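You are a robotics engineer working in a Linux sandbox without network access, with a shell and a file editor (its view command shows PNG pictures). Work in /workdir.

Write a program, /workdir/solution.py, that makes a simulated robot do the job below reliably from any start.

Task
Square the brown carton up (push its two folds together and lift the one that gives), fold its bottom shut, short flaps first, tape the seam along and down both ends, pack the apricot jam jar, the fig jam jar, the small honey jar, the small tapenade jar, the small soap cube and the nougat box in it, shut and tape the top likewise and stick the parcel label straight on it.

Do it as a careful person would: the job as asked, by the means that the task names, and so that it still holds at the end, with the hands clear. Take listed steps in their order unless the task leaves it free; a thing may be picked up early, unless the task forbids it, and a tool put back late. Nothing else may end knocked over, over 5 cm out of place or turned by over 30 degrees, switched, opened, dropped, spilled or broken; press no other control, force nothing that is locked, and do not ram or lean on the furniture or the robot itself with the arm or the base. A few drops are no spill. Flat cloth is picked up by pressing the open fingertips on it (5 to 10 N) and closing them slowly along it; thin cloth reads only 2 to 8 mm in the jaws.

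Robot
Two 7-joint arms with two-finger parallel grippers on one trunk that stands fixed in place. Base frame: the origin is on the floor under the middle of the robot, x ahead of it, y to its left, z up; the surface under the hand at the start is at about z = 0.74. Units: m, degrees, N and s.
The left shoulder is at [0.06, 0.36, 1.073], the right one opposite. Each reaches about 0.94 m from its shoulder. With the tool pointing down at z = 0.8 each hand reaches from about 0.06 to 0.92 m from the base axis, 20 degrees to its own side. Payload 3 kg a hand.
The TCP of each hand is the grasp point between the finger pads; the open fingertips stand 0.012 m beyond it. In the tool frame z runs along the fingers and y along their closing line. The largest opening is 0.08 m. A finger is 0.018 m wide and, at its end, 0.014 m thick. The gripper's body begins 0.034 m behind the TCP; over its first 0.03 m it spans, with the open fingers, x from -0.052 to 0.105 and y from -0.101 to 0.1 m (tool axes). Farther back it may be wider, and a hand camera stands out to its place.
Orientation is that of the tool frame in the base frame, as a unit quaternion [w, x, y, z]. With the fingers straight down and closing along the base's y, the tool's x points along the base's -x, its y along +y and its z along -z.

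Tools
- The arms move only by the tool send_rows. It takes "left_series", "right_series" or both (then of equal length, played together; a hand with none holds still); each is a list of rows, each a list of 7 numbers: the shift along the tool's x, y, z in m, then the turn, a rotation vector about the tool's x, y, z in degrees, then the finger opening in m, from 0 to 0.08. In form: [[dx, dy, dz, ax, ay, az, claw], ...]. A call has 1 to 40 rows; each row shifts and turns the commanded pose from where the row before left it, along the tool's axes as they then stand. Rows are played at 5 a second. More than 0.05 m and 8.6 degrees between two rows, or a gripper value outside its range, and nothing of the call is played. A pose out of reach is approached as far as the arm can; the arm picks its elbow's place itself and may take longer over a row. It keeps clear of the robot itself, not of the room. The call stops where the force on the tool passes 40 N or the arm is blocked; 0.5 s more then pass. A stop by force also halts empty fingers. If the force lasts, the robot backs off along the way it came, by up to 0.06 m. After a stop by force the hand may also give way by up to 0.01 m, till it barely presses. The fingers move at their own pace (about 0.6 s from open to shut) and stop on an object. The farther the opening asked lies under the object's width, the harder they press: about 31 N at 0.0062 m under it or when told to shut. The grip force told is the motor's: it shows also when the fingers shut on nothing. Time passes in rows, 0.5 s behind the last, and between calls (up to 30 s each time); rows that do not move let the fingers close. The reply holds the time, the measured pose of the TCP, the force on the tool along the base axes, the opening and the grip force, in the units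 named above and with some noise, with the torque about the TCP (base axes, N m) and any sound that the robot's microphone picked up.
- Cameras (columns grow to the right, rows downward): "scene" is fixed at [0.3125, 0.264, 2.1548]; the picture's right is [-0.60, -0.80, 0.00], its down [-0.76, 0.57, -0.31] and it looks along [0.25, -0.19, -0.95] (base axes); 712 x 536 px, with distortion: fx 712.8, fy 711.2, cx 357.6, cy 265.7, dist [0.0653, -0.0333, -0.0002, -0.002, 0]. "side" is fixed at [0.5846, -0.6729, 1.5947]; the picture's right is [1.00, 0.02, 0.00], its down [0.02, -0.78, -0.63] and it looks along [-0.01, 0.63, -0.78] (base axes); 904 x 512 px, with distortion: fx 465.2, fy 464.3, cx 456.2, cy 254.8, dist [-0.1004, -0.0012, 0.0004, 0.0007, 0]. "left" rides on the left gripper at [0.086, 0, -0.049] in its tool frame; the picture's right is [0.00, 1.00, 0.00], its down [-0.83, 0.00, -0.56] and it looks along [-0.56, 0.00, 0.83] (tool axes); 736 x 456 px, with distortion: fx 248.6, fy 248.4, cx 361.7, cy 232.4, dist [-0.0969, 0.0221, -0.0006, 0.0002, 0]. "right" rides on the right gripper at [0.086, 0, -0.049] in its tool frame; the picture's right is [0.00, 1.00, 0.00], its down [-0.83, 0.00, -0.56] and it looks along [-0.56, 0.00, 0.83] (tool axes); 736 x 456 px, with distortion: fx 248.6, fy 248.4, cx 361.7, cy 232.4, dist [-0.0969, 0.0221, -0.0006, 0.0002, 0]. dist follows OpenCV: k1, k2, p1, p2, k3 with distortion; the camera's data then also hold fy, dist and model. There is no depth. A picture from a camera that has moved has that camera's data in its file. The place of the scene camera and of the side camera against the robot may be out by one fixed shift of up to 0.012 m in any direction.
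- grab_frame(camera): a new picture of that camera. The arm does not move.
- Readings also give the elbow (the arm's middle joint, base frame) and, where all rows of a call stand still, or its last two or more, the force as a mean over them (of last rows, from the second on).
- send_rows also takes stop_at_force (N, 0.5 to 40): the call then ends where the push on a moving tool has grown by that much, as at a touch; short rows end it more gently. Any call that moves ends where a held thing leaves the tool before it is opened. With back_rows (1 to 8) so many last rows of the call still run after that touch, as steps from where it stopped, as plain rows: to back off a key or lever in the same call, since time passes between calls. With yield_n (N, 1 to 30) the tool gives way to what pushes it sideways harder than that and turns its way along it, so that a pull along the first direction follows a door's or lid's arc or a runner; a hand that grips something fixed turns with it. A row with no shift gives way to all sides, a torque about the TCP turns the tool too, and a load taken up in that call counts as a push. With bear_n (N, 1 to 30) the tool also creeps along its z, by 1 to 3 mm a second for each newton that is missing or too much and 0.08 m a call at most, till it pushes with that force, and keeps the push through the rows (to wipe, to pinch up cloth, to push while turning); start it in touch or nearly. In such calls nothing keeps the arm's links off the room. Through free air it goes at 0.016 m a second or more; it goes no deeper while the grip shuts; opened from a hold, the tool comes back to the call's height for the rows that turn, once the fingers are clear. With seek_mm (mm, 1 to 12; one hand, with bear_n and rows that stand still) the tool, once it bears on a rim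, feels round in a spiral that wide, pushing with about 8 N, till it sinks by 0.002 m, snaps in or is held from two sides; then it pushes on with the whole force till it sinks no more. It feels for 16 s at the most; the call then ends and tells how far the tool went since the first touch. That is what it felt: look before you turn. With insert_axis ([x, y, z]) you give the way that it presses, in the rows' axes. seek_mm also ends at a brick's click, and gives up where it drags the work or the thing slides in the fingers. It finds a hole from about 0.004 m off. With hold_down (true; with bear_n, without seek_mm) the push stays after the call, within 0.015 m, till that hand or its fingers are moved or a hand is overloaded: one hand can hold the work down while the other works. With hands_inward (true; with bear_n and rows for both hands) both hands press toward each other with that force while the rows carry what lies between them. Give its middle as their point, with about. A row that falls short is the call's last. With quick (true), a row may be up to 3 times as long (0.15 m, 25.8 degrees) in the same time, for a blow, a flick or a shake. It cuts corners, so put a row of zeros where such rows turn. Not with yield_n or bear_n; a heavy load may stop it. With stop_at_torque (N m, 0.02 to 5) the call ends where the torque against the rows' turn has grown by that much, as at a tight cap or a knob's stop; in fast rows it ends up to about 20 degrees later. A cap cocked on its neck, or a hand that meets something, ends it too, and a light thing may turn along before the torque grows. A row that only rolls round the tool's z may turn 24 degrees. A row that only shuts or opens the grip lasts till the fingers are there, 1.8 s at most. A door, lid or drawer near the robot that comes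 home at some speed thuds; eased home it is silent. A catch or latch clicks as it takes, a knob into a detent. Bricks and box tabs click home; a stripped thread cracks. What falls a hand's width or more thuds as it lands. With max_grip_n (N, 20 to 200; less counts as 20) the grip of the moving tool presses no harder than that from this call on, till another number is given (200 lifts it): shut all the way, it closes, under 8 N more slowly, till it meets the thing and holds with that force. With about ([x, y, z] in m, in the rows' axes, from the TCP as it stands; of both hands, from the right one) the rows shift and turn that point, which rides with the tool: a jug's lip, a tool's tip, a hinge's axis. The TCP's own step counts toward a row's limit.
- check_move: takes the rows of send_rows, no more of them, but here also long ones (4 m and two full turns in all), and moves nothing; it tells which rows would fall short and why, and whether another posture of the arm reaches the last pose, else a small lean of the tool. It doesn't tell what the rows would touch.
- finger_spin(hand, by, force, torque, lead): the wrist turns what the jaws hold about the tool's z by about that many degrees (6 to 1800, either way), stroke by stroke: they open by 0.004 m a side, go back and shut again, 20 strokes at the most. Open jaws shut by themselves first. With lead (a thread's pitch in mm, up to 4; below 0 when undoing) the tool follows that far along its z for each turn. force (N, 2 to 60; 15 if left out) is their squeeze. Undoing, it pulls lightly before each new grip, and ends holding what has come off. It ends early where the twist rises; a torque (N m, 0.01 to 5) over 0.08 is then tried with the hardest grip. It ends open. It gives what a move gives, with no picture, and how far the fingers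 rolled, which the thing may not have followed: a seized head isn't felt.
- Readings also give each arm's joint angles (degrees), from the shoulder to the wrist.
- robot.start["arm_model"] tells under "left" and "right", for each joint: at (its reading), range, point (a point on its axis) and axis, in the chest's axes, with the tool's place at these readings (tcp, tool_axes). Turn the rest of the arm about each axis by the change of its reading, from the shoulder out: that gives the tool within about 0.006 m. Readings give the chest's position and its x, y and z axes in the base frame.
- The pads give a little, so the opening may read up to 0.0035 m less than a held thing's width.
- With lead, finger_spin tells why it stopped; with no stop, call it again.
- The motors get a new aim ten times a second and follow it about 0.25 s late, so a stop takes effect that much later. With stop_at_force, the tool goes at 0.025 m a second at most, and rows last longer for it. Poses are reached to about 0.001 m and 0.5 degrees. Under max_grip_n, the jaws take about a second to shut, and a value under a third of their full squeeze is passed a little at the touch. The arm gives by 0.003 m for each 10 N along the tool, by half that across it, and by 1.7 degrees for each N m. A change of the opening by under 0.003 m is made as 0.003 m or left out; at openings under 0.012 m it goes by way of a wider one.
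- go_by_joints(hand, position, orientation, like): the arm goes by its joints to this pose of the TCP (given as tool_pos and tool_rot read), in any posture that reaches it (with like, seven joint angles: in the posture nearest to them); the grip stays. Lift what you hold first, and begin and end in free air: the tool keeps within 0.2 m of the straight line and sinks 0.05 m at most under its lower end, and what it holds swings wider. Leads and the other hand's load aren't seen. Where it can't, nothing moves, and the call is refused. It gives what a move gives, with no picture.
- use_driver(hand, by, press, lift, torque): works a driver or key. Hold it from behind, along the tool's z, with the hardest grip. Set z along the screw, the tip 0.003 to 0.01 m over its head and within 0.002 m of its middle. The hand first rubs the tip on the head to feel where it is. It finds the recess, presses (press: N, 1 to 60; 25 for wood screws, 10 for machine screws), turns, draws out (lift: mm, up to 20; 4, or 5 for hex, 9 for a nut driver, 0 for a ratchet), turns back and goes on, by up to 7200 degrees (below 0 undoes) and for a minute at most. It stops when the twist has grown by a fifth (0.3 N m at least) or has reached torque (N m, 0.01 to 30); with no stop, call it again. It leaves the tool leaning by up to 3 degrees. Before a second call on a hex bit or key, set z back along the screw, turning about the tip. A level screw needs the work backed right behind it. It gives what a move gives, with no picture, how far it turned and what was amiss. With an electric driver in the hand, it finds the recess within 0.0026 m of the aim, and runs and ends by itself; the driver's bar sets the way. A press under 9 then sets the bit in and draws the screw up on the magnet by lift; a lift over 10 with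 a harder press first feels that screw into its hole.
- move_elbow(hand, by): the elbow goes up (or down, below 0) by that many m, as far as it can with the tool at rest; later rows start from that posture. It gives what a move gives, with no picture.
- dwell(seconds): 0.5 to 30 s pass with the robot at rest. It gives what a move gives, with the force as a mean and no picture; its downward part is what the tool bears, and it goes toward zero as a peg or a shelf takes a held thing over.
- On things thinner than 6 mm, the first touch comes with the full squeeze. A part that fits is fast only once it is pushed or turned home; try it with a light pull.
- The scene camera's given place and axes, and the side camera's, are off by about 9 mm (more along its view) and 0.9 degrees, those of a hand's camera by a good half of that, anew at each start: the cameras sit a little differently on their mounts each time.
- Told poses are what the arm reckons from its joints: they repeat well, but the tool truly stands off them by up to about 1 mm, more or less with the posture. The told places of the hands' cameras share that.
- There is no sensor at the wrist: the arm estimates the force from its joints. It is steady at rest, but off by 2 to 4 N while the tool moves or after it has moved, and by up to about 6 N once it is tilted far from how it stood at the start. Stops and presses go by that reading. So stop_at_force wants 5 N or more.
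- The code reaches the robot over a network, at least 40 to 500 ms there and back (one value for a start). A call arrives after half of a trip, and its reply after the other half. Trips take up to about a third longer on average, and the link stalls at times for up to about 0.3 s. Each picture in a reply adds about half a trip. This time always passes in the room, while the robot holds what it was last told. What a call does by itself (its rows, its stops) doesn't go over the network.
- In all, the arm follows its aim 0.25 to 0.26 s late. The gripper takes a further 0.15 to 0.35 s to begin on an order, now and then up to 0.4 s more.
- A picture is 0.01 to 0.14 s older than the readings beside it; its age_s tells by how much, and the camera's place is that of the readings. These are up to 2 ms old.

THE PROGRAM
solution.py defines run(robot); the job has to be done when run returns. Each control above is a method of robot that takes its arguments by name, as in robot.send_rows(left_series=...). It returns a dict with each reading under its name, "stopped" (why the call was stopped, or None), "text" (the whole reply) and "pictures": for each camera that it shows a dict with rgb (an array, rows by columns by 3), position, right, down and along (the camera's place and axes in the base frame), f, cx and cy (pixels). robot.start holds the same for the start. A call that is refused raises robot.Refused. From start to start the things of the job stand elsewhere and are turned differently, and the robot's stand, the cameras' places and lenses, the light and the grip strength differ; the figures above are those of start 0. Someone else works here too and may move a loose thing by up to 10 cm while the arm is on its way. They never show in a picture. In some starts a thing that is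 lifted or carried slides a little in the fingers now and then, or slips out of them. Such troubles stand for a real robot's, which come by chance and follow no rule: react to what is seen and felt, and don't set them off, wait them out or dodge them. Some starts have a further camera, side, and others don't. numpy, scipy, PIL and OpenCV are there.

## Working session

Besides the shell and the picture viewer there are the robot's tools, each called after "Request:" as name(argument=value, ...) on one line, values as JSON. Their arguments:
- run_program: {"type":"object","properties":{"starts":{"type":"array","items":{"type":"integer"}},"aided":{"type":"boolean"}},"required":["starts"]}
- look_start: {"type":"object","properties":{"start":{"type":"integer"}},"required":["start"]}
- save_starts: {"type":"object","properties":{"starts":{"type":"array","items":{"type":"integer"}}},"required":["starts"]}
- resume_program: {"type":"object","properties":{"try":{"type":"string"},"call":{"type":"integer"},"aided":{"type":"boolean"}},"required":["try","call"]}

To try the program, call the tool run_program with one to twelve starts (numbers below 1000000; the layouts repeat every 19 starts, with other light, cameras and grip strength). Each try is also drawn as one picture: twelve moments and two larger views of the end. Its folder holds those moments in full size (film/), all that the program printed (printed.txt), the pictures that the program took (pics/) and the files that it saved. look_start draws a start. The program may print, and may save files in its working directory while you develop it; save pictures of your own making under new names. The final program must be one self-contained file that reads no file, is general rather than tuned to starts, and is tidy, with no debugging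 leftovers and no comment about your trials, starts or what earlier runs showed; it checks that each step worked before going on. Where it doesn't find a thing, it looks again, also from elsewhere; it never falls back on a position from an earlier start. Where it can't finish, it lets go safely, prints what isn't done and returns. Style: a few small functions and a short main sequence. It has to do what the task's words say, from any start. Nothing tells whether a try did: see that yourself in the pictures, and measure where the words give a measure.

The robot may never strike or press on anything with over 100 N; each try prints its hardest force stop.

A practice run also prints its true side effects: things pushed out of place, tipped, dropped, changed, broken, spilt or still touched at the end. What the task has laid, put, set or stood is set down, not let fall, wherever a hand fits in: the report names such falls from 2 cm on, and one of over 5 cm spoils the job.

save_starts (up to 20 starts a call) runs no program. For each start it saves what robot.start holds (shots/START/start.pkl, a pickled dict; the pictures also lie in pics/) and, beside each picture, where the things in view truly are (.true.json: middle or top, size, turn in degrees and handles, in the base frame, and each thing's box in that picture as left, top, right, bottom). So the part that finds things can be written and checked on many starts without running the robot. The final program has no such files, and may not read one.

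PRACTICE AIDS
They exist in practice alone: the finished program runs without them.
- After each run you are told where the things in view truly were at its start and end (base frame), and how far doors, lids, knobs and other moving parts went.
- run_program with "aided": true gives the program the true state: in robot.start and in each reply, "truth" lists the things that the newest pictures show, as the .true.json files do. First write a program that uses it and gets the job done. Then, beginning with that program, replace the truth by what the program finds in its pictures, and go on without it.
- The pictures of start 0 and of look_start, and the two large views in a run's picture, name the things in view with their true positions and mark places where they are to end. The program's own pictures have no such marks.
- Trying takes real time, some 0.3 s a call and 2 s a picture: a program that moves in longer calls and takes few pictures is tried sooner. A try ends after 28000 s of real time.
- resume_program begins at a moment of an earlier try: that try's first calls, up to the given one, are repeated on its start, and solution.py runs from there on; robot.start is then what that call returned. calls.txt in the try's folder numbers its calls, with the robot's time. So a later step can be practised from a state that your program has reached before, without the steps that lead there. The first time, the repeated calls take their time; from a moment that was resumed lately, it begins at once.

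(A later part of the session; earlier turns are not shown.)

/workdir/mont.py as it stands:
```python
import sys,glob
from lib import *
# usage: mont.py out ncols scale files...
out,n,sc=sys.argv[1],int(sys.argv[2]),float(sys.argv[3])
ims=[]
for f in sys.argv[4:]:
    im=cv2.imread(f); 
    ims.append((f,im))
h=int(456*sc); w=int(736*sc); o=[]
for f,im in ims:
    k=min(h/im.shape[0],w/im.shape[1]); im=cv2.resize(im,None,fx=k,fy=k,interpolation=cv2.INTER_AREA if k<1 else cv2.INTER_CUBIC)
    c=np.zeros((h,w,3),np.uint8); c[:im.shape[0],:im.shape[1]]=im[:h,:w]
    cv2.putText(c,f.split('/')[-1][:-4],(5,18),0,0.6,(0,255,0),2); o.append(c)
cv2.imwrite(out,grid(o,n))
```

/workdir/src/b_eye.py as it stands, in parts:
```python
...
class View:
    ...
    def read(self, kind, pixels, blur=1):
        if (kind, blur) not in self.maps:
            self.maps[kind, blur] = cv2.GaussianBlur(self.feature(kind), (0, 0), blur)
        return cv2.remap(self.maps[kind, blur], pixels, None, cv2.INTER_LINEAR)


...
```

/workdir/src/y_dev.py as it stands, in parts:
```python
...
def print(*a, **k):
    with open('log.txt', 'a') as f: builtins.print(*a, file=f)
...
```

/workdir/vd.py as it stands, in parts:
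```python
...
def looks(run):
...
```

```bash
cd /workdir; for s in 59 61 63 67; do echo $s; ls runs/062_start$s/film | tr '\n' ' '; echo; done; sed -n '116p;125p;132p;178p;186p' runs/062_start59/calls.txt;  sed -n '111p;117p;170p;177p' runs/062_start61/calls.txt; sed -n '118p;126p;179p;186p' runs/062_start63/calls.txt; sed -n '115p;122p' runs/062_start67/calls.txt; for s in 64 66 67; do ./L 062_start$s "roll|run_tape|let_go|seal" 200 | sed -n '/== 3/,$p' | grep -a -B4 -A3 -E "Trouble|FAILED" | sed 's/[BFLR]T:[-0-9]* //g;s/NOTE//' | cut -c1-190 | tail -16; echo; done
```

```text
59
00_0s.png 01_20s.png 02_61s.png 03_91s.png 04_136s.png 05_164s.png 06_210s.png 07_258s.png 08_322s.png 09_382s.png 10_486s.png 11_543s.png 
61
00_0s.png 01_42s.png 02_73s.png 03_103s.png 04_133s.png 05_160s.png 06_208s.png 07_252s.png 08_317s.png 09_395s.png 10_472s.png 11_545s.png 
63
00_0s.png 01_29s.png 02_56s.png 03_88s.png 04_120s.png 05_158s.png 06_192s.png 07_248s.png 08_317s.png 09_397s.png 10_475s.png 11_542s.png 
67
00_0s.png 01_28s.png 02_57s.png 03_91s.png 04_113s.png 05_154s.png 06_184s.png 07_235s.png 08_279s.png 09_346s.png 10_416s.png 11_494s.png 
116 318.2 s send_rows
125 326.9 s send_rows
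132 339.8 s send_rows
178 475.7 s send_rows
186 484.2 s send_rows
111 314.4 s send_rows
117 320.9 s send_rows
170 476.1 s send_rows
177 483.8 s send_rows
118 322.0 s send_rows
126 329.8 s send_rows
179 479.4 s send_rows
186 486.5 s send_rows
115 339.1 s send_rows
122 348.0 s send_rows
--
 > 128 see_carton 622,51,8 (90,90,90,90) | th 90 BB:90 FB:90 LB:90 RB:90 in 623,52,899 y-171 [.46] 1s
 > 130 find tape gun 660,-355,1 n0 true 659,-355,769 y0 t0 [.84] 4s
#134 seal |r 745,-346,991 e -1,-0,2 F -3,3,-4 w 21.9 | th 90 BB:90 FB:90 LB:90 RB:90 in 623,52,899 y-171
#135 roll |r 830,-59,1032 e 13,-138,-1 F -3,4,-6 w 21.9 | th 90 BB:90 FB:90 LB:90 RB:90 in 623,51,899 y-171  ['right hand out of reach,approached as far as the arm can: row 16 (row 16: the a
Trouble: a pose was out of reach
#136 let_go |l 576,47,926 e 0,-2,6 F 1,-0,5 | th 88 BB:84 FB:82 LB:90 RB:90 in 627,53,899 y-170
#137 let_go |l 559,63,1039 e -1,1,-7 F 2,1,-2 | th 88 BB:53 FB:52 LB:88 RB:88 in 622,55,899 y-172
#138 let_go |r 828,-60,993 e -2,-0,233 F -3,3,-4 w 21.9 | th 88 BB:53 FB:52 LB:88 RB:88 in 622,55,899 y-172  ['right hand out of reach,approached as far as the arm can: row 2 (row 2: the arm
#139 let_go |r 827,-60,994 e -0,0,0 F -2,3,-0 | th 88 BB:53 FB:52 LB:88 RB:88 in 622,55,899 y-172
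#140 let_go |r 833,-99,1083 e -0,0,-1 F -2,3,-2 | th 88 BB:53 FB:52 LB:88 RB:88 in 622,55,899 y-172
 > find FAILED [.25,.18,.34,.43,.1,.17,.14,.12,.26,.23,.5,.53,.06,.09,.07,.07,.01,.06,.01,.01,.35,.26,.3,.36,.13,.2,.18,.21,.2,.19,.48,.59,.09,.16,.13,.11,.07,.12,.06,.11]
FAILED the tape gun is nowhere to be seen
#165 let_go |l 448,280,1074 e 0,-0,-0 F 1,-0,-2 | th 88 BB:53 FB:52 LB:88 RB:88 in 622,55,899 y-172
#166 let_go |l 449,280,1205 e 0,0,0 F 1,0,-2 | th 88 BB:53 FB:52 LB:88 RB:88 in 622,55,899 y-172
#167 let_go |r 619,-100,979 e -0,-0,0 F -2,1,-0 | th 88 BB:53 FB:52 LB:88 RB:88 in 622,55,899 y-172

--
 > 110 see_carton 638,5,5 (90,90,90,90) | th 91 BB:90 FB:90 LB:90 RB:90 in 637,5,899 y-175 [.48] 1s
 > 112 find tape gun 598,-310,1 n0 true 597,-309,769 y0 t0 [.85] 4s
#116 seal |r 746,-305,988 e -0,-1,-1 F 0,2,-6 w 22.0 | th 91 BB:90 FB:90 LB:90 RB:90 in 637,5,899 y-175
#117 roll |r 837,-23,1034 e 2,-45,-0 F -1,3,-6 w 22.0 | th 91 BB:90 FB:90 LB:90 RB:90 in 637,5,899 y-175  ['right hand out of reach,approached as far as the arm can: row 17 (row 17: the arm 
Trouble: a pose was out of reach
#118 let_go |l 592,1,926 e 1,-2,6 F -0,1,3 | th 90 BB:83 FB:82 LB:89 RB:89 in 640,5,899 y-175
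#119 let_go |l 578,18,1038 e 1,0,-6 F -1,-1,-1 | th 90 BB:52 FB:52 LB:87 RB:87 in 636,8,899 y-176
#120 let_go |r 835,-24,993 e -2,-1,233 F -1,2,-6 w 22.0 | th 90 BB:52 FB:52 LB:87 RB:87 in 636,8,899 y-176  ['right hand out of reach,approached as far as the arm can: row 2 (row 2: the arm 
#121 let_go |r 834,-24,993 e -0,0,0 F -1,2,-2 | th 90 BB:51 FB:52 LB:87 RB:87 in 507,22,899 y167
#122 let_go |r 837,-64,1083 e -1,-0,-0 F -0,3,-2 | th 90 BB:51 FB:52 LB:87 RB:87 in 507,22,899 y167
 > find FAILED [.13,.1,.24,.29,.15,.15,.37,.44,.1,.21,.15,.27,.01,.03,.01,.01,.03,.08,.25,.22,.02,.06,.05,.01,.04,.12,.03,.07]
FAILED the tape gun is nowhere to be seen
#141 let_go |l 449,280,1077 e 0,0,0 F 0,-0,-2 | th 90 BB:51 FB:52 LB:87 RB:87 in 507,22,899 y167
#142 let_go |l 449,280,1207 e -1,0,0 F 0,-0,-1 | th 90 BB:51 FB:52 LB:87 RB:87 in 507,22,899 y167
#143 let_go |r 620,-101,980 e 0,0,0 F -0,-0,1 | th 90 BB:51 FB:52 LB:87 RB:87 in 507,22,899 y167

== 3 shut and tape the bottom t=235.4
 > flap force 3.7 1.4
Trouble: the long flap is not under the fingers
#90 let_go |l 611,0,918 e 0,0,-0 F -1,1,4 | th 87 BB:10 FB:-26 LB:89 RB:89 in 611,18,900 y-179
#91 let_go |l 611,13,1045 e -0,-1,-1 F -1,1,-0 | th 88 BB:2 FB:-26 LB:54 RB:55 in 609,25,900 y-179
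#92 let_go |r 638,-63,938 e 1,-0,0 F 0,1,0 | th 88 BB:2 FB:-26 LB:54 RB:55 in 608,25,900 y-180
--
#146 seal |r 564,-237,799 e 1,0,-0 F 2,-0,-3 w 22.1 | in 371,102,103 y-119
#148 lay_gun |r 565,-237,781 e 2,0,12 F 2,-0,1 w 21.8 | in 371,102,103 y-119 STOP stopped in row 8 (right hand): the force on the tool changed by as much as was asked; the 
 > 153 find tape gun 648,-231,-7 n0 true 649,-230,769 y-8 t0 [.91] 3s
 > 162 find tape gun 613,-228,-7 n0 true 612,-227,769 y-8 t0 [.9] 3s
 > see_carton FAILED [.1,.08,.13,.12,.11,.13]
FAILED the carton is not to be seen in the form that it should have
#175 let_go |l 644,206,1117 e 1,-0,-0 F -1,-2,2 | in 371,102,103 y-119
#176 let_go |l 644,206,1246 e 0,-1,-1 F -0,-1,1 | in 371,102,103 y-119
#177 let_go |r 643,-134,1118 e 1,-0,0 F 0,-3,1 | in 371,102,103 y-119
```

```bash
cd /workdir; ./L 062_start67 "roll|run_tape|let_go|seal|fold_long" 200 | sed -n '/^#10[0-9]/,/^#146/p' | sed 's/[BFLR]T:[-0-9]* //g;s/NOTE//' | cut -c1-135 | tail -42; python mont.py v/a.png 3 1 runs/062_start59/film/08_322s.png runs/062_start61/film/08_317s.png runs/062_start67/film/09_346s.png; python -c "
from PIL import Image; print(Image.open('runs/062_start59/film/08_322s.png').size)"
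```

```text
#100 fold_long_flaps |l 606,75,1019 e -0,-1,-1 F -0,-1,-0 | th 87 BB:44 FB:-26 LB:84 RB:89 in 622,39,900 y-175
#101 fold_long_flaps |l 561,160,943 e -1,-2,-2 F -0,-0,-0 | th 87 BB:44 FB:-26 LB:84 RB:89 in 622,39,900 y-175
#102 fold_long_flaps |l 562,66,941 e 0,-1,2 F 0,4,4 | th 90 BB:49 FB:62 LB:88 RB:88 in 616,35,900 y-175
#103 fold_long_flaps |l 562,63,924 e 1,-1,3 F -0,1,6 |r 636,-16,922 e 1,2,3 F 0,-1,8 | th 90 BB:84 FB:86 LB:89 RB:89 in 616,36,900 y-17
#104 fold_long_flaps |l 567,30,921 e 0,-4,4 F -1,0,9 | th 91 BB:90 FB:90 LB:90 RB:90 in 612,34,900 y-175
#105 fold_long_flaps |r 634,-122,1027 e 1,2,0 F 1,-2,0 | th 91 BB:90 FB:90 LB:90 RB:90 in 612,34,900 y-175
 > 108 see_carton 615,36,6 (90,90,90,90) | th 91 BB:90 FB:90 LB:90 RB:90 in 612,34,900 y-175 [.47] 1s
 > 110 find tape gun 611,-228,-8 n0 true 609,-227,769 y-9 t0 [.93] 4s
#114 seal |r 747,-220,990 e 1,1,0 F 1,-0,-4 w 22.1 | th 91 BB:90 FB:90 LB:90 RB:90 in 612,34,900 y-175
#115 roll |r 812,55,1034 e 1,0,1 F 0,-2,-3 w 22.1 | th 91 BB:90 FB:90 LB:90 RB:90 in 612,34,900 y-175
#116 roll |r 806,55,1034 e 1,0,0 F 0,-2,-4 w 22.1 | th 91 BB:90 FB:90 LB:90 RB:90 in 612,34,900 y-175
#117 roll |r 796,54,1034 e 1,0,1 F 2,-2,-5 w 22.1 | th 91 BB:90 FB:90 LB:90 RB:90 in 612,34,900 y-175
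#118 roll |r 790,54,1035 e 1,1,1 F 4,1,-4 w 22.1 | th 91 BB:90 FB:90 LB:90 RB:90 in 612,34,900 y-175
#119 roll |r 789,53,1034 e 2,1,0 F 2,-1,-3 w 22.1 | th 91 BB:90 FB:90 LB:90 RB:90 in 612,34,900 y-175
#120 roll |r 787,53,1034 e 2,1,0 F 3,0,-4 w 22.1 | th 91 BB:90 FB:90 LB:90 RB:90 in 612,34,900 y-175
#121 roll |r 785,54,1034 e 1,1,1 F 4,1,-3 w 22.4 | th 91 BB:90 FB:90 LB:90 RB:90 in 612,34,900 y-175
#122 roll |r 784,53,1034 e 3,1,1 F 4,-0,-4 w 22.4 | th 91 BB:90 FB:90 LB:90 RB:90 in 612,34,900 y-175
#123 roll |r 783,52,1084 e 2,1,-0 F 5,0,-3 w 22.7 | th 91 BB:90 FB:90 LB:90 RB:90 in 612,34,900 y-175
#124 roll |r 779,52,1101 e 2,1,1 F 4,-1,0 w 22.7 | th 91 BB:90 FB:90 LB:90 RB:90 in 612,34,900 y-175
#125 roll |r 769,51,1097 e 2,0,0 F 4,1,-2 w 24.0 | th 91 BB:90 FB:90 LB:90 RB:90 in 612,34,900 y-175
#126 roll |r 704,44,1102 e 3,0,1 F 6,0,-5 w 29.4 | th 91 BB:90 FB:90 LB:90 RB:90 in 611,34,900 y-175
#127 run_tape |l 589,90,921 e 0,-2,4 F -0,1,8 | th 88 BB:80 FB:90 LB:90 RB:90 in 570,74,900 y-177  ['rip']
#128 roll |r 409,16,1062 e 23,3,10 F 4,1,-2 w 22.1 | th 87 BB:42 FB:90 LB:90 RB:90 in 446,82,900 y171
#129 roll |r 387,14,1053 e 1,1,1 F 2,-0,-0 w 22.4 | th 87 BB:38 FB:90 LB:90 RB:90 in 446,82,900 y171
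#130 roll |r 312,6,974 e 2,1,1 F 4,0,1 w 23.7 | th 87 BB:82 FB:90 LB:90 RB:90 in 439,87,900 y166
#131 roll |r 316,7,973 e 1,1,0 F 1,-2,-0 w 23.4 | th 87 BB:84 FB:90 LB:90 RB:90 in 440,87,901 y166
#132 run_tape |l 738,53,899 e -0,-2,-1 F -1,-1,2 w .0 | th 87 BB:86 FB:53 LB:89 RB:90 in 439,85,900 y166
#133 run_tape |l 729,53,899 e -0,-2,-1 F -1,-1,3 w .0 | th 87 BB:86 FB:53 RB:90 in 439,85,900 y166
#134 roll |r 323,8,973 e 1,1,-0 F 1,-1,-1 w 23.4 | th 87 BB:86 FB:53 RB:90 in 439,85,900 y166
#135 roll |r 326,8,973 e 1,1,-0 F 0,0,0 w 23.0 | th 87 BB:86 FB:53 LB:89 RB:90 in 439,85,900 y166
#136 roll |r 328,9,973 e 1,1,-0 F 0,-1,1 w 23.0 | th 87 BB:86 FB:53 LB:89 RB:90 in 439,85,900 y166
#137 roll |r 330,8,973 e 1,1,-0 F 1,-2,0 w 23.0 | th 87 BB:86 FB:53 LB:89 RB:90 in 439,85,900 y166
#138 roll |r 332,9,973 e 1,1,-0 F 1,1,-0 w 23.0 | th 87 BB:86 FB:53 LB:89 RB:90 in 439,85,900 y166
#139 roll |r 334,9,973 e 1,1,-0 F -1,-1,0 w 23.0 | th 87 BB:87 FB:53 LB:89 RB:90 in 439,85,900 y166
#140 roll |r 335,9,973 e 1,1,-0 F -1,-3,0 w 23.0 | th 87 BB:87 FB:53 LB:89 RB:90 in 439,85,900 y166
#141 roll |r 336,10,928 e 1,1,1 F 0,-1,3 w 27.2 | th 87 BB:90 FB:53 RB:90 in 442,84,902 y166
#142 roll |r 429,19,1026 e 2,1,-0 F -0,-1,-1 w 25.3 | in 372,102,105 y156  ['snap,thud']
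#143 roll |r 426,-113,1044 e 1,1,-0 F -0,-0,-5 w 25.0 | in 371,102,103 y-119
#144 run_tape |l 543,248,1104 e -1,-2,-2 F -0,0,1 | in 371,102,103 y-119
#145 seal |r 582,-232,916 e 19,6,117 F 1,-2,-0 w 22.1 | in 371,102,103 y-119
#146 seal |r 564,-237,799 e 1,0,-0 F 2,-0,-3 w 22.1 | in 371,102,103 y-119
(640, 400)
```

View /workdir/v/a.png

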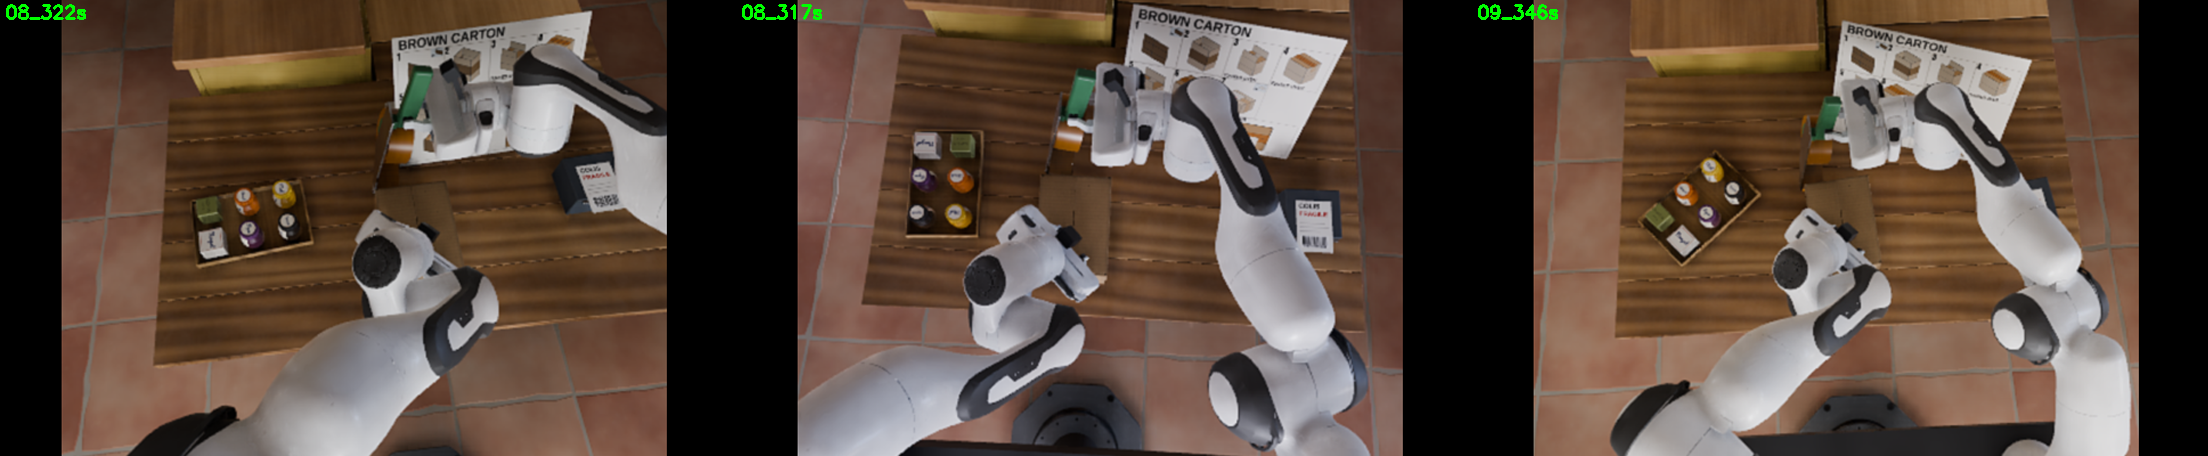

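```bash
cd /workdir; grep -A16 "def gun_rising" src_059/c_box.py; grep -A14 "def grip_gun" src_059/c_box.py; grep -A26 "def take_gun" src_059/d_job.py; for d in 061_start4 061_start11 061_start0 062_start58 062_start59 062_start61 062_start63 059_start41 059_start47 059_start50 059_start38; do echo $d; ./L $d "grip_gun|lay_gun|seal|take_gun|guns|put_gun|drop" | grep -aE "^#" | grep -a "lay_gun\|put_gun" | sed 's/[BFLR][TB]:[-0-9]* //g;s/NOTE//' | cut -c1-100| head -2; done
```

```text
def gun_rising(box, gun):
    """Hand poses that bring the gun upright beside the carton while its nose stays just over the table."""
    grasp, rot = on_handle(gun)
    spin = Rotation.from_matrix(gun_pose(box, 0, 0, -10)[1] @ rot.T).as_rotvec()
    noses = np.linspace(grasp + rot @ ROLLER + 0.035 * Z, (0.66, min(gun[1], box.y - 0.19), TABLE + 0.07), 7)
    rots = Rotation.from_rotvec(np.linspace(0 * spin, spin, 7)).as_matrix() @ rot
    return [(nose - r @ ROLLER, r) for nose, r in zip(noses, rots)]


def roll(arms, box, points, step=0.008, twist=4.0):
    """Leads the roller through the points; returns how far it is then held back (along, up), 0.45 mm a newton."""
    arms.move({'right': [gun_pose(box, *p) for p in points]}, step, twist)
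    (pos, rot), (aim, aim_rot) = arms.pose('right'), arms.aim['right']
    lag = pos - aim + (rot - aim_rot) @ ROLLER
    return vec(lag @ box.along, lag[2], 0)


def grip_gun(arms, gun, face=1):
    """Takes the handle as deep as the hand gets down; returns by how much that falls short."""
    grasp, rot = on_handle(gun, face)
    arms.move({'right': [(grasp + 0.15 * Z, rot, 0.055), (grasp + 0.045 * Z,)]})
    arms.go('right', grasp, step=0.005, stop_at_force=10)
    short = arms.aim['right'][0][2] - grasp[2]
    if short > 0.001:
        arms.shift('right', 0.003 * Z)
    if short > 0.016 or abs(arms.grip('right', 0.0) - 0.022) > 0.003:
        raise Failed('the fingers did not find the handle of the tape gun')
    return short


def lay_gun(arms, gun, height):
    """Carries the held gun at this height over the table to the pose `gun` and lays it down."""
    def take_gun(self):
        """Takes the gun up beside the carton; returns where it lay before it was first lifted."""
        home = None
        for _ in range(2 * TRIES):
            self.gun, face = find_gun(self.arms, self.gun)
            with self.arms.trying('right'):
                if face < 0:
                    raise Failed('the tape gun lies on its roll')
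                short = grip_gun(self.arms, self.gun)
                home = self.gun if home is None else home
                if short < 0.004 and is_near(self.gun, home, 0.06, 30):
                    self.arms.move({'right': gun_rising(self.box, self.gun)}, 0.02, 5)
                    return home
                self.gun = home + 0.02 * Y * is_near(self.gun, home, 0.02, 30)
                lay_gun(self.arms, self.gun, 0.09)
        raise Failed('the tape gun does not stay in the hand')

    def return_gun(self, home):
        with self.arms.trying('right'):
            self.arms.move({'right': gun_rising(self.box, home)[::-1]}, 0.02, 5)
            lay_gun(self.arms, home, 0.03)
        for _ in range(TRIES):
            self.gun, face = find_gun(self.arms, home)
            if face > 0 and is_near(self.gun, home, 0.025, 15):
                return
            with self.arms.trying('right'):
                if face < 0:
061_start4
#83 lay_gun |r 629,-351,794 e -2,1,-0 F 0,-1,-2 w 21.8 | th 2 in 610,47,813 y-119
#84 lay_gun |r 630,-350,769 e -1,2,0 F 1,-2,-0 w 21.8 | th 2 in 610,47,813 y-119
061_start11
#84 lay_gun |r 606,-318,793 e -1,1,-1 F -2,-1,-3 w 22.0 | th 2 in 599,33,813 y-16
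#85 lay_gun |r 606,-318,769 e -1,1,-0 F -2,-0,-1 w 22.0 | th 2 in 599,33,813 y-16
061_start0
#81 lay_gun |r 560,-301,794 e -1,1,-1 F 0,1,-4 w 21.8 | th 2 in 517,33,813 y-55
#82 lay_gun |r 560,-302,769 e -1,1,0 F -2,2,-4 w 21.8 | th 2 in 517,33,813 y-55
062_start58
#168 lay_gun |r 620,-335,793 e -0,0,-1 F 1,-0,-3 w 22.0 | th 90 in 626,40,899 y-178
#169 lay_gun |r 619,-335,769 e -0,0,0 F 0,-0,1 w 22.0 | th 90 in 626,40,899 y-178
062_start59
#152 lay_gun |r 631,-253,795 e 1,1,1 F -2,1,0 w 22.0 | th 90 in 683,10,899 y166
#153 lay_gun |r 631,-254,771 e 0,0,2 F 0,-2,2 w 22.0 | th 90 in 683,10,899 y166
062_start61
#144 lay_gun |r 632,-349,794 e 2,1,0 F -0,-0,-3 w 22.0 | th 90 in 699,-5,899 y164
#145 lay_gun |r 630,-349,770 e 1,1,1 F -0,0,1 w 22.0 | th 90 in 699,-5,899 y164
062_start63
#153 lay_gun |r 556,-425,796 e -1,0,2 F 1,-1,-1 w 22.0 | th 90 in 710,-70,899 y163
#154 lay_gun |r 556,-425,770 e -1,1,1 F -0,-1,0 w 22.0 | th 90 in 710,-70,899 y163
059_start41
#130 lay_gun |r 624,-356,795 e -0,3,1 F 1,-1,-3 w 21.9 | th 89 in 608,-42,900 y180
#131 lay_gun |r 624,-356,770 e -1,3,1 F 1,-0,-1 w 21.9 | th 89 in 608,-42,900 y180
059_start47
#128 lay_gun |r 553,-326,794 e 1,0,-1 F 0,1,-2 w 21.9 | th 90 in 615,-6,900 y-176
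#129 lay_gun |r 554,-326,770 e 2,-0,1 F -2,0,2 w 21.9 | th 90 in 615,-6,900 y-176
059_start50
#134 lay_gun |r 538,-343,795 e 0,3,1 F -1,0,-3 w 21.8 | th 91 in 596,-20,900 y178
#135 lay_gun |r 538,-343,770 e 1,3,1 F -0,1,-3 w 21.8 | th 91 in 596,-20,900 y178
059_start38
#140 lay_gun |r 560,-304,793 e 1,-2,-1 F 1,0,-5 w 22.0 | th 91 in 606,-8,900 y176
#141 lay_gun |r 560,-304,769 e 1,-2,0 F 0,1,-3 w 22.0 | th 91 in 606,-8,900 y176
```

```bash
cd /workdir; python - <<'E'
import glob,re,os
for d in sorted(glob.glob('runs/059*')+glob.glob('runs/062*')):
    T={int(l.split()[0]):float(l.split()[1]) for l in open(d+'/calls.txt') if re.match(r'\d+ [\d.]+ s',l)}
    W={int(m[1]):(m[2],m[3]) for m in (re.match(r'#(\d+) (\w+) \|. (\S+)',l) for l in open(d+'/log.txt',errors='ignore')) if m}
    for f in sorted(os.listdir(d+'/film')):
        t=float(f[3:-5]); n=min(T,key=lambda k:abs(T[k]-t))
        if W.get(n,('',))[0] in('roll','seal','take_gun'): print(d,f,n,W[n])
E
```

```text
runs/059_start38 09_297s.png 111 ('roll', '793,-17,1034')
runs/059_start41 06_277s.png 112 ('roll', '764,-45,1098')
runs/059_start44 10_272s.png 106 ('roll', '792,-86,1036')
runs/059_start46 09_272s.png 112 ('roll', '805,-8,1035')
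runs/059_start47 09_780s.png 340 ('roll', '753,-19,965')
runs/059_start50 06_303s.png 128 ('roll', '310,-4,926')
runs/059_start56 06_318s.png 128 ('roll', '303,-61,972')
runs/062_start58 06_389s.png 153 ('roll', '322,31,971')
runs/062_start58 09_1007s.png 384 ('roll', '320,17,971')
runs/062_start58 10_1119s.png 421 ('roll', '775,55,1036')
runs/062_start59 08_322s.png 120 ('roll', '793,26,1035')
runs/062_start59 10_486s.png 187 ('roll', '845,-26,1086')
runs/062_start61 08_317s.png 113 ('roll', '810,11,1034')
runs/062_start61 10_472s.png 169 ('seal', '745,-350,991')
runs/062_start62 08_792s.png 296 ('seal', '745,-254,989')
runs/062_start63 08_317s.png 117 ('seal', '745,-407,990')
runs/062_start63 09_397s.png 152 ('seal', '556,-425,801')
runs/062_start63 10_475s.png 178 ('seal', '743,-425,990')
runs/062_start67 09_346s.png 120 ('roll', '787,53,1034')
runs/062_start67 10_416s.png 145 ('seal', '582,-232,916')
```

```bash
cd /workdir; python - <<'E'
from PIL import Image
fs=['059_start38/film/09_297s','059_start44/film/10_272s','059_start46/film/09_272s','062_start58/film/10_1119s','062_start59/film/08_322s','062_start61/film/08_317s','062_start67/film/09_346s','062_start62/film/08_792s','062_start63/film/08_317s','062_start61/film/10_472s','062_start63/film/10_475s','062_start63/film/09_397s']
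o=Image.new('RGB',(4*450,3*400))
for i,f in enumerate(fs):
    im=Image.open('runs/'+f+'.png'); box=(250,20,475,220) if i<7 else (340,20,565,220)
    o.paste(im.crop(box).resize((450,400),Image.LANCZOS),(i%4*450,i//4*400))
o.save('v/a.png')
E
```

```text
(no output)
```

View /workdir/v/a.png

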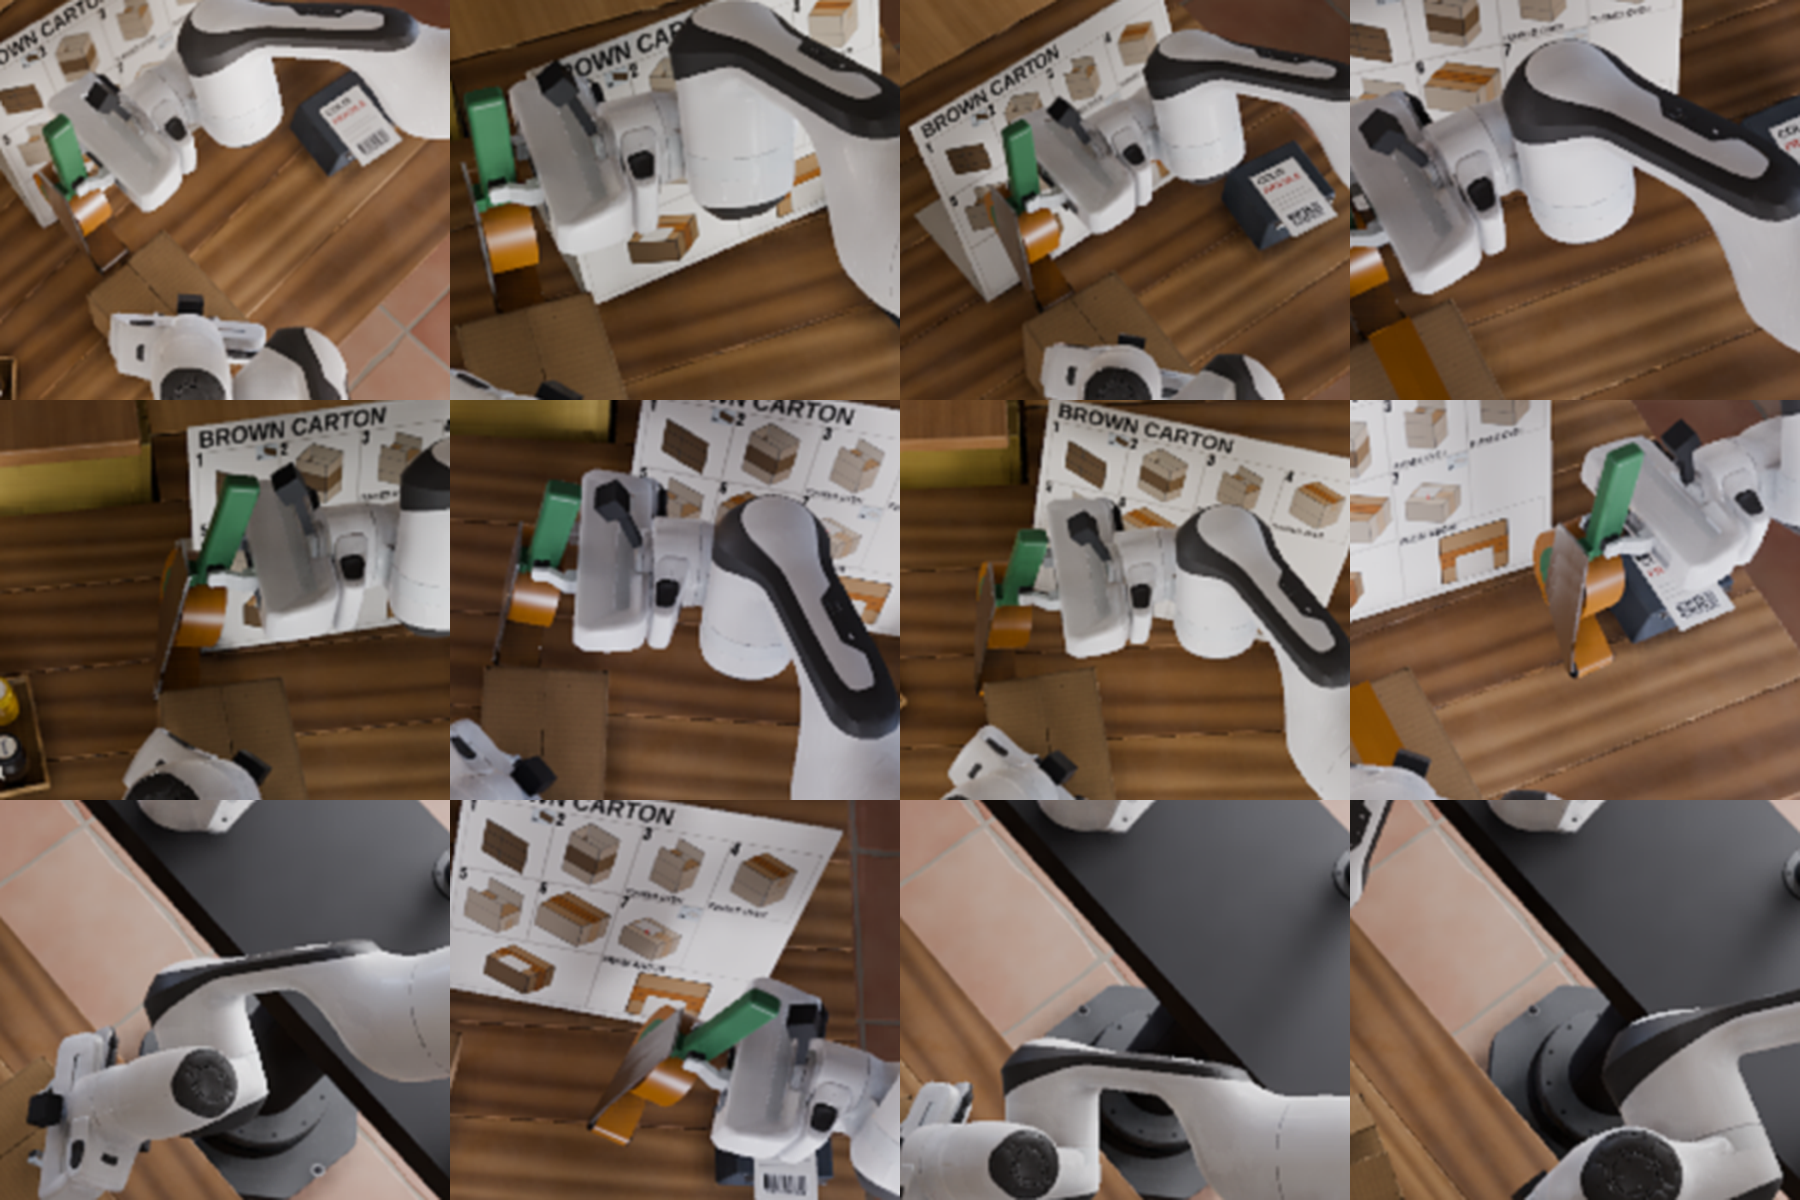

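```bash
cd /workdir; cat > t_jump.py <<'E'
import glob,json,re,sys,numpy as np
for d in sorted(glob.glob('runs/*')):
    if int(d[5:8])<int(sys.argv[1]): continue
    try: Ls=[json.loads(l) for l in open(d+'/looks.jsonl')]
    except Exception: continue
    log=open(d+'/log.txt',errors='ignore').read().split('\n')
    W={int(m[1]):m[2] for m in (re.match(r'#(\d+) (\w+)',l) for l in log) if m}
    last={}
    for L in Ls:
        for n,t in L['truth'].items():
            if ('carton' in n and n!='brown carton inside'): continue
            c=np.array(t.get('centre') or t.get('top'))
            if n in last and np.linalg.norm((c-last[n][0])[:2])>0.012:
                fs=set(W[k] for k in range(last[n][1],L['call']+1) if k in W)
                own={'brown carton inside':{'drag_flat','slide_flat','stand_up','swing_round','tip_over','fold_long_flaps','roll','bend_pair','drop'},'green tape gun':{'grip_gun','topple_gun','take_gun'},'parcel label':{'take_label','lay_label'}}.get(n,{'take_good','put_good'})
                if not fs&own: print(d[5:],n,last[n][1],L['call'],last[n][0],c,fs)
            last[n]=c,L['call']
    # flat carton between the first look and the first touch
    P=[(int(m[1]),m[2],np.array(list(map(int,m[3].split(','))))) for m in (re.match(r'#(\d+) (\w+) .* in (\S+) y',l) for l in log) if m]
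    for a,b in zip(P,P[1:]):
        if np.linalg.norm((a[2]-b[2])[:2])>12 and b[1] in('park','find','calibrate','see_carton','grip_gun','take_good','take_label','is_packed'): print(d[5:],'carton',a,b)
E
python t_jump.py 50 | cut -c1-220 | head -30
```

```text
054_start11 brown carton inside 18 24 [0.599 0.033 0.813] [0.489 0.032 0.813] {'pulled'}
054_start11 brown carton inside 25 43 [0.489 0.032 0.813] [0.528 0.001 0.813] {'100', '55', 'slid', 'posture', '38', '75', '45', 'folds', 'air', 'overbent', 'rest'}
054_start11 brown carton inside 44 54 [0.528 0.001 0.813] [0.57  0.009 0.9  ] {'above', 'set', 'pinched'}
054_start11 brown carton inside 77 89 [0.575 0.003 0.9  ] [ 0.561 -0.013  0.898] {'both', 'right', 'held', 'left', 'swung', 'rest'}
054_start11 brown carton inside 94 129 [ 0.561 -0.013  0.898] [ 0.562 -0.001  0.9  ] {'flank', 'posture', 'gun'}
054_start11 brown carton inside 130 134 [ 0.562 -0.001  0.9  ] [ 0.605 -0.001  0.903] {'abort', 'squeezed'}
054_start15 brown carton inside 18 24 [0.612 0.194 0.813] [0.667 0.197 0.813] {'pulled'}
054_start15 brown carton inside 25 43 [0.667 0.197 0.813] [0.528 0.099 0.813] {'100', '55', 'slid', 'posture', '38', '75', '45', 'folds', 'air', 'overbent', 'rest'}
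054_start15 brown carton inside 44 54 [0.528 0.099 0.813] [0.571 0.016 0.9  ] {'above', 'set', 'pinched'}
054_start15 brown carton inside 77 89 [0.574 0.011 0.9  ] [ 0.559 -0.008  0.898] {'both', 'right', 'held', 'left', 'swung', 'rest'}
054_start15 green tape gun 25 119 [ 0.605 -0.169  0.769] [ 0.361 -0.006  1.009] {'slid', 'bent', 'left', 'posture', 'pinched', 'air', 'abort', 'overbent', '100', 'both', 'right', 'set', '38', '75', '45', 'above', 'swung'
054_start6 brown carton inside 18 24 [ 0.523 -0.117  0.813] [ 0.498 -0.074  0.813] {'pulled'}
054_start6 brown carton inside 25 43 [ 0.498 -0.074  0.813] [ 0.53  -0.169  0.813] {'100', '55', 'slid', 'posture', '38', '75', '45', 'folds', 'air', 'overbent', 'rest'}
054_start6 brown carton inside 44 54 [ 0.53  -0.169  0.813] [ 0.57  -0.073  0.9  ] {'above', 'set', 'pinched'}
054_start6 brown carton inside 77 89 [ 0.576 -0.076  0.9  ] [ 0.559 -0.095  0.899] {'both', 'right', 'held', 'left', 'swung', 'rest'}
054_start6 green tape gun 43 113 [ 0.604 -0.4    0.769] [ 0.349 -0.091  1.031] {'both', 'posture', 'held', 'right', 'set', 'bent', 'left', 'flank', 'above', 'gun', 'pinched', 'abort', 'swung', 'rest', 'let'}
056_start15 brown carton inside 18 25 [0.612 0.194 0.813] [0.666 0.197 0.813] {'posture', 'pulled'}
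056_start15 brown carton inside 26 44 [0.666 0.197 0.813] [0.528 0.099 0.813] {'100', '55', 'slid', 'posture', '38', '75', '45', 'folds', 'air', 'overbent', 'rest'}
056_start15 brown carton inside 45 55 [0.528 0.099 0.813] [0.601 0.017 0.9  ] {'above', 'set', 'pinched'}
056_start15 brown carton inside 62 70 [0.601 0.018 0.9  ] [0.616 0.01  0.9  ] {'swung', 'pinched'}
056_start15 brown carton inside 78 89 [0.616 0.01  0.9  ] [0.604 0.01  0.9  ] {'both', 'right', 'held', 'left', 'swung', 'rest'}
056_start15 brown carton inside 144 154 [0.6   0.011 0.843] [0.574 0.012 0.747] {'above', 'set', 'pinched'}
056_start15 apricot jam jar 174 183 [0.59  0.487 0.774] [ 0.644 -0.019  0.775] {'got', 'in', 'out'}
056_start15 fig jam jar 187 196 [0.596 0.406 0.774] [0.644 0.048 0.775] {'got', 'in', 'out'}
056_start15 small honey jar 200 209 [0.675 0.493 0.774] [ 0.507 -0.015  0.775] {'got', 'in', 'out'}
056_start15 small tapenade jar 213 222 [0.681 0.411 0.774] [0.51  0.051 0.775] {'got', 'in', 'out'}
056_start15 small soap cube 226 235 [0.506 0.482 0.767] [ 0.576 -0.016  0.765] {'got', 'in', 'out'}
056_start15 nougat box 239 248 [0.511 0.4   0.765] [0.578 0.456 0.765] {'got', 'in', 'out'}
056_start6 brown carton inside 18 24 [ 0.523 -0.117  0.813] [ 0.498 -0.073  0.813] {'pulled'}
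056_start6 brown carton inside 25 43 [ 0.498 -0.073  0.813] [ 0.529 -0.168  0.813] {'100', '55', 'slid', 'posture', '38', '75', '45', 'folds', 'air', 'overbent', 'rest'}
```

```bash
cd /workdir; python t_jump.py 58 | cut -c1-220 | head -12
```

```text
058_start38 brown carton inside 19 25 [0.517 0.033 0.813] [0.509 0.047 0.813] {'pulled'}
058_start38 brown carton inside 26 44 [0.509 0.047 0.813] [ 0.529 -0.019  0.813] {'38', 'folds', '100', 'slid', '55', 'rest', 'posture', 'air', '75', 'overbent', '45'}
058_start38 brown carton inside 45 55 [ 0.529 -0.019  0.813] [ 0.601 -0.012  0.9  ] {'pinched', 'above', 'set'}
058_start38 brown carton inside 62 70 [ 0.6   -0.013  0.9  ] [ 0.62 -0.02  0.9 ] {'pinched', 'swung'}
058_start38 brown carton inside 78 89 [ 0.62  -0.021  0.9  ] [ 0.602 -0.017  0.9  ] {'rest', 'swung', 'left', 'held', 'right', 'both'}
058_start39 brown carton inside 18 24 [ 0.576 -0.032  0.813] [ 0.499 -0.003  0.813] {'pulled'}
058_start39 brown carton inside 25 43 [ 0.499 -0.003  0.813] [ 0.528 -0.082  0.813] {'38', 'folds', '100', 'slid', '55', 'rest', 'posture', 'air', '75', 'overbent', '45'}
058_start39 brown carton inside 44 55 [ 0.528 -0.082  0.813] [ 0.6   -0.015  0.9  ] {'pinched', 'above', 'set', 'posture'}
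058_start39 brown carton inside 62 70 [ 0.599 -0.014  0.9  ] [ 0.615 -0.031  0.9  ] {'pinched', 'swung'}
058_start39 brown carton inside 78 89 [ 0.614 -0.03   0.9  ] [ 0.597 -0.022  0.9  ] {'rest', 'swung', 'left', 'held', 'right', 'both'}
058_start39 green tape gun 25 101 [ 0.664 -0.318  0.769] [ 0.806 -0.142  1.115] {'rest', 'posture', 'held', '100', 'slid', 'above', 'right', '75', 'overbent', 'folds', '55', '45', 'bent', '38', 'air', 'swung', 'left', 'g
058_start39 green tape gun 101 131 [ 0.806 -0.142  1.115] [ 0.636 -0.385  0.769] {'flank', 'abort'}
```

```bash
cd /workdir; python t_jump.py 59 | cut -c1-200 | head -12; grep -ai "someone\|moved by" runs/*/printed.txt runs/*/calls.txt | head -3
```

```text
059_start47 parcel label 386 393 [ 0.603 -0.465  0.998] [ 0.51  -0.264  0.985] {'let_go', 'park'}
059_start47 parcel label 394 396 [ 0.51  -0.263  0.985] [ 0.562 -0.521  0.927] {'find'}
059_start47 parcel label 396 398 [ 0.562 -0.521  0.927] [ 0.565 -0.503  0.924] {'find'}
059_start47 parcel label 398 400 [ 0.565 -0.503  0.924] [ 0.603 -0.318  0.924] {'find'}
059_start47 parcel label 400 402 [ 0.603 -0.318  0.924] [ 0.589 -0.494  0.927] {'find'}
059_start47 parcel label 402 404 [ 0.589 -0.494  0.927] [ 0.605 -0.562  0.93 ] {'find'}
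059_start47 parcel label 404 406 [ 0.605 -0.562  0.93 ] [ 0.587 -0.496  0.924] {'find'}
059_start47 parcel label 406 408 [ 0.587 -0.496  0.924] [ 0.724 -0.388  0.924] {'find'}
059_start47 parcel label 408 410 [ 0.724 -0.388  0.924] [ 0.725 -0.584  0.929] {'find'}
059_start47 parcel label 410 412 [ 0.725 -0.584  0.929] [ 0.478 -0.393  0.923] {'find'}
059_start47 parcel label 412 414 [ 0.478 -0.393  0.923] [ 0.591 -0.531  0.926] {'find'}
059_start47 parcel label 414 416 [ 0.591 -0.531  0.926] [ 0.609 -0.142  0.923] {'find'}
```

```bash
cd /workdir; python - <<'E'
import json
for l in open('runs/062_start59/looks.jsonl'):
    d=json.loads(l)
    if 'green tape gun' in d['truth']: g=d['truth']['green tape gun']
print(g)
E
cat lib.py | head -50; cat t_gun6.py | head -30
```

```text
{'name': 'green tape gun', 'centre': [0.435, 0.043, 0.839], 'size': [0.307, 0.125, 0.058], 'yaw': 0.0, 'tilt': 90, 'foot_top_z': [0.737, 0.94], 'handles': [[0.34, 0.043, 0.847]]}
import pickle, cv2, numpy as np, json
def proj(c,P):
    P=np.asarray(P,float); d=P-np.array(c['position'])
    z=d@np.array(c['along']); x=d@np.array(c['right'])/z; y=d@np.array(c['down'])/z
    k1,k2,p1,p2,k3=c.get('dist',[0]*5); r2=x*x+y*y; g=1+k1*r2+k2*r2*r2+k3*r2**3
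    xd=x*g+2*p1*x*y+p2*(r2+2*x*x); yd=y*g+p1*(r2+2*y*y)+2*p2*x*y
    return np.stack([c['cx']+c['f']*xd,c['cy']+c.get('fy',c['f'])*yd],-1)
def ray(c,uv):
    K=np.array([[c['f'],0,c['cx']],[0,c.get('fy',c['f']),c['cy']],[0,0,1]])
    n=cv2.undistortPointsIter(np.array(uv,float).reshape(-1,1,2),K,np.array(c['dist'],float),None,None,(3,50,1e-9)).reshape(-1,2)
    return n[:,:1]*np.array(c['right'])+n[:,1:]*np.array(c['down'])+np.array(c['along'])
def onz(c,uv,z):
    r=ray(c,uv); p=np.array(c['position']); return p+r*((z-p[2])/r[:,2:])
def top(c,z,x0=0.3,x1=1.1,y0=-0.65,y1=0.65,s=0.002):
    xs=np.arange(x1,x0,-s); ys=np.arange(y1,y0,-s)
    X,Y=np.meshgrid(xs,ys,indexing='ij')
    uv=proj(c,np.stack([X,Y,X*0+z],-1)).astype(np.float32)
    return cv2.remap(c['rgb'],uv[...,0],uv[...,1],cv2.INTER_CUBIC)
def loadpic(p):
    c=json.load(open(p.replace('.png','.json'))); c['rgb']=cv2.imread(p)[:,:,::-1].copy(); return c
def start(i): return pickle.load(open(f'shots/{i}/start.pkl','rb'))
def truth(i):
    T={}
    for cam in ('left','right','side','scene'):
        try:
            for t in json.load(open(f'shots/{i}/pics/000_{cam}.true.json'))['things']: T[t['name']]=t
        except FileNotFoundError: pass
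    return T
def grid(ims,n):
    ims=list(ims)
    while len(ims)%n: ims.append(ims[0]*0)
    return np.vstack([np.hstack(ims[k:k+n]) for k in range(0,len(ims),n)])
def tri(obs):
    A=np.zeros((3,3));b=np.zeros(3)
    for c,uv in obs:
        r=ray(c,uv)[0]; r/=np.linalg.norm(r); M=np.eye(3)-np.outer(r,r); A+=M; b+=M@np.array(c['position'])
    p=np.linalg.solve(A,b); return p,[float(np.round(np.linalg.norm(proj(c,p)-uv),1)) for c,uv in obs]
np.set_printoptions(precision=4, suppress=True, linewidth=200)
from off import *
L={d['call']:d for d in looks('runs/059_start52') if d['cam']=='right'}
V={c:View(loadpic(L[c]['file']),vec(*L[c]['err'])) for c in (101,109,111,115,117,119)}
def shape(side,cols):
    s=standing_gun_shape(side); return Shape(s.lines,{k:s.spots[k] for k in cols})
for cols in (['green'],[]):
  for cs in [(101,),(109,),(111,),(117,),(119,),(111,119),(109,119),(109,111),(109,115),(119,115)]:
    r=[fit([V[c] for c in cs],shape(side,cols),vec(0.64,-0.177,51 if cs[0]>101 else -10),(0.04,0.04,20)) for side in (-1,1)]
    print(cols,cs,*[f'{f1(turn(Z,-51)@(p-vec(.6407,-.1794,51.4))*K)} {m:.2f}|' for p,m in r])
```

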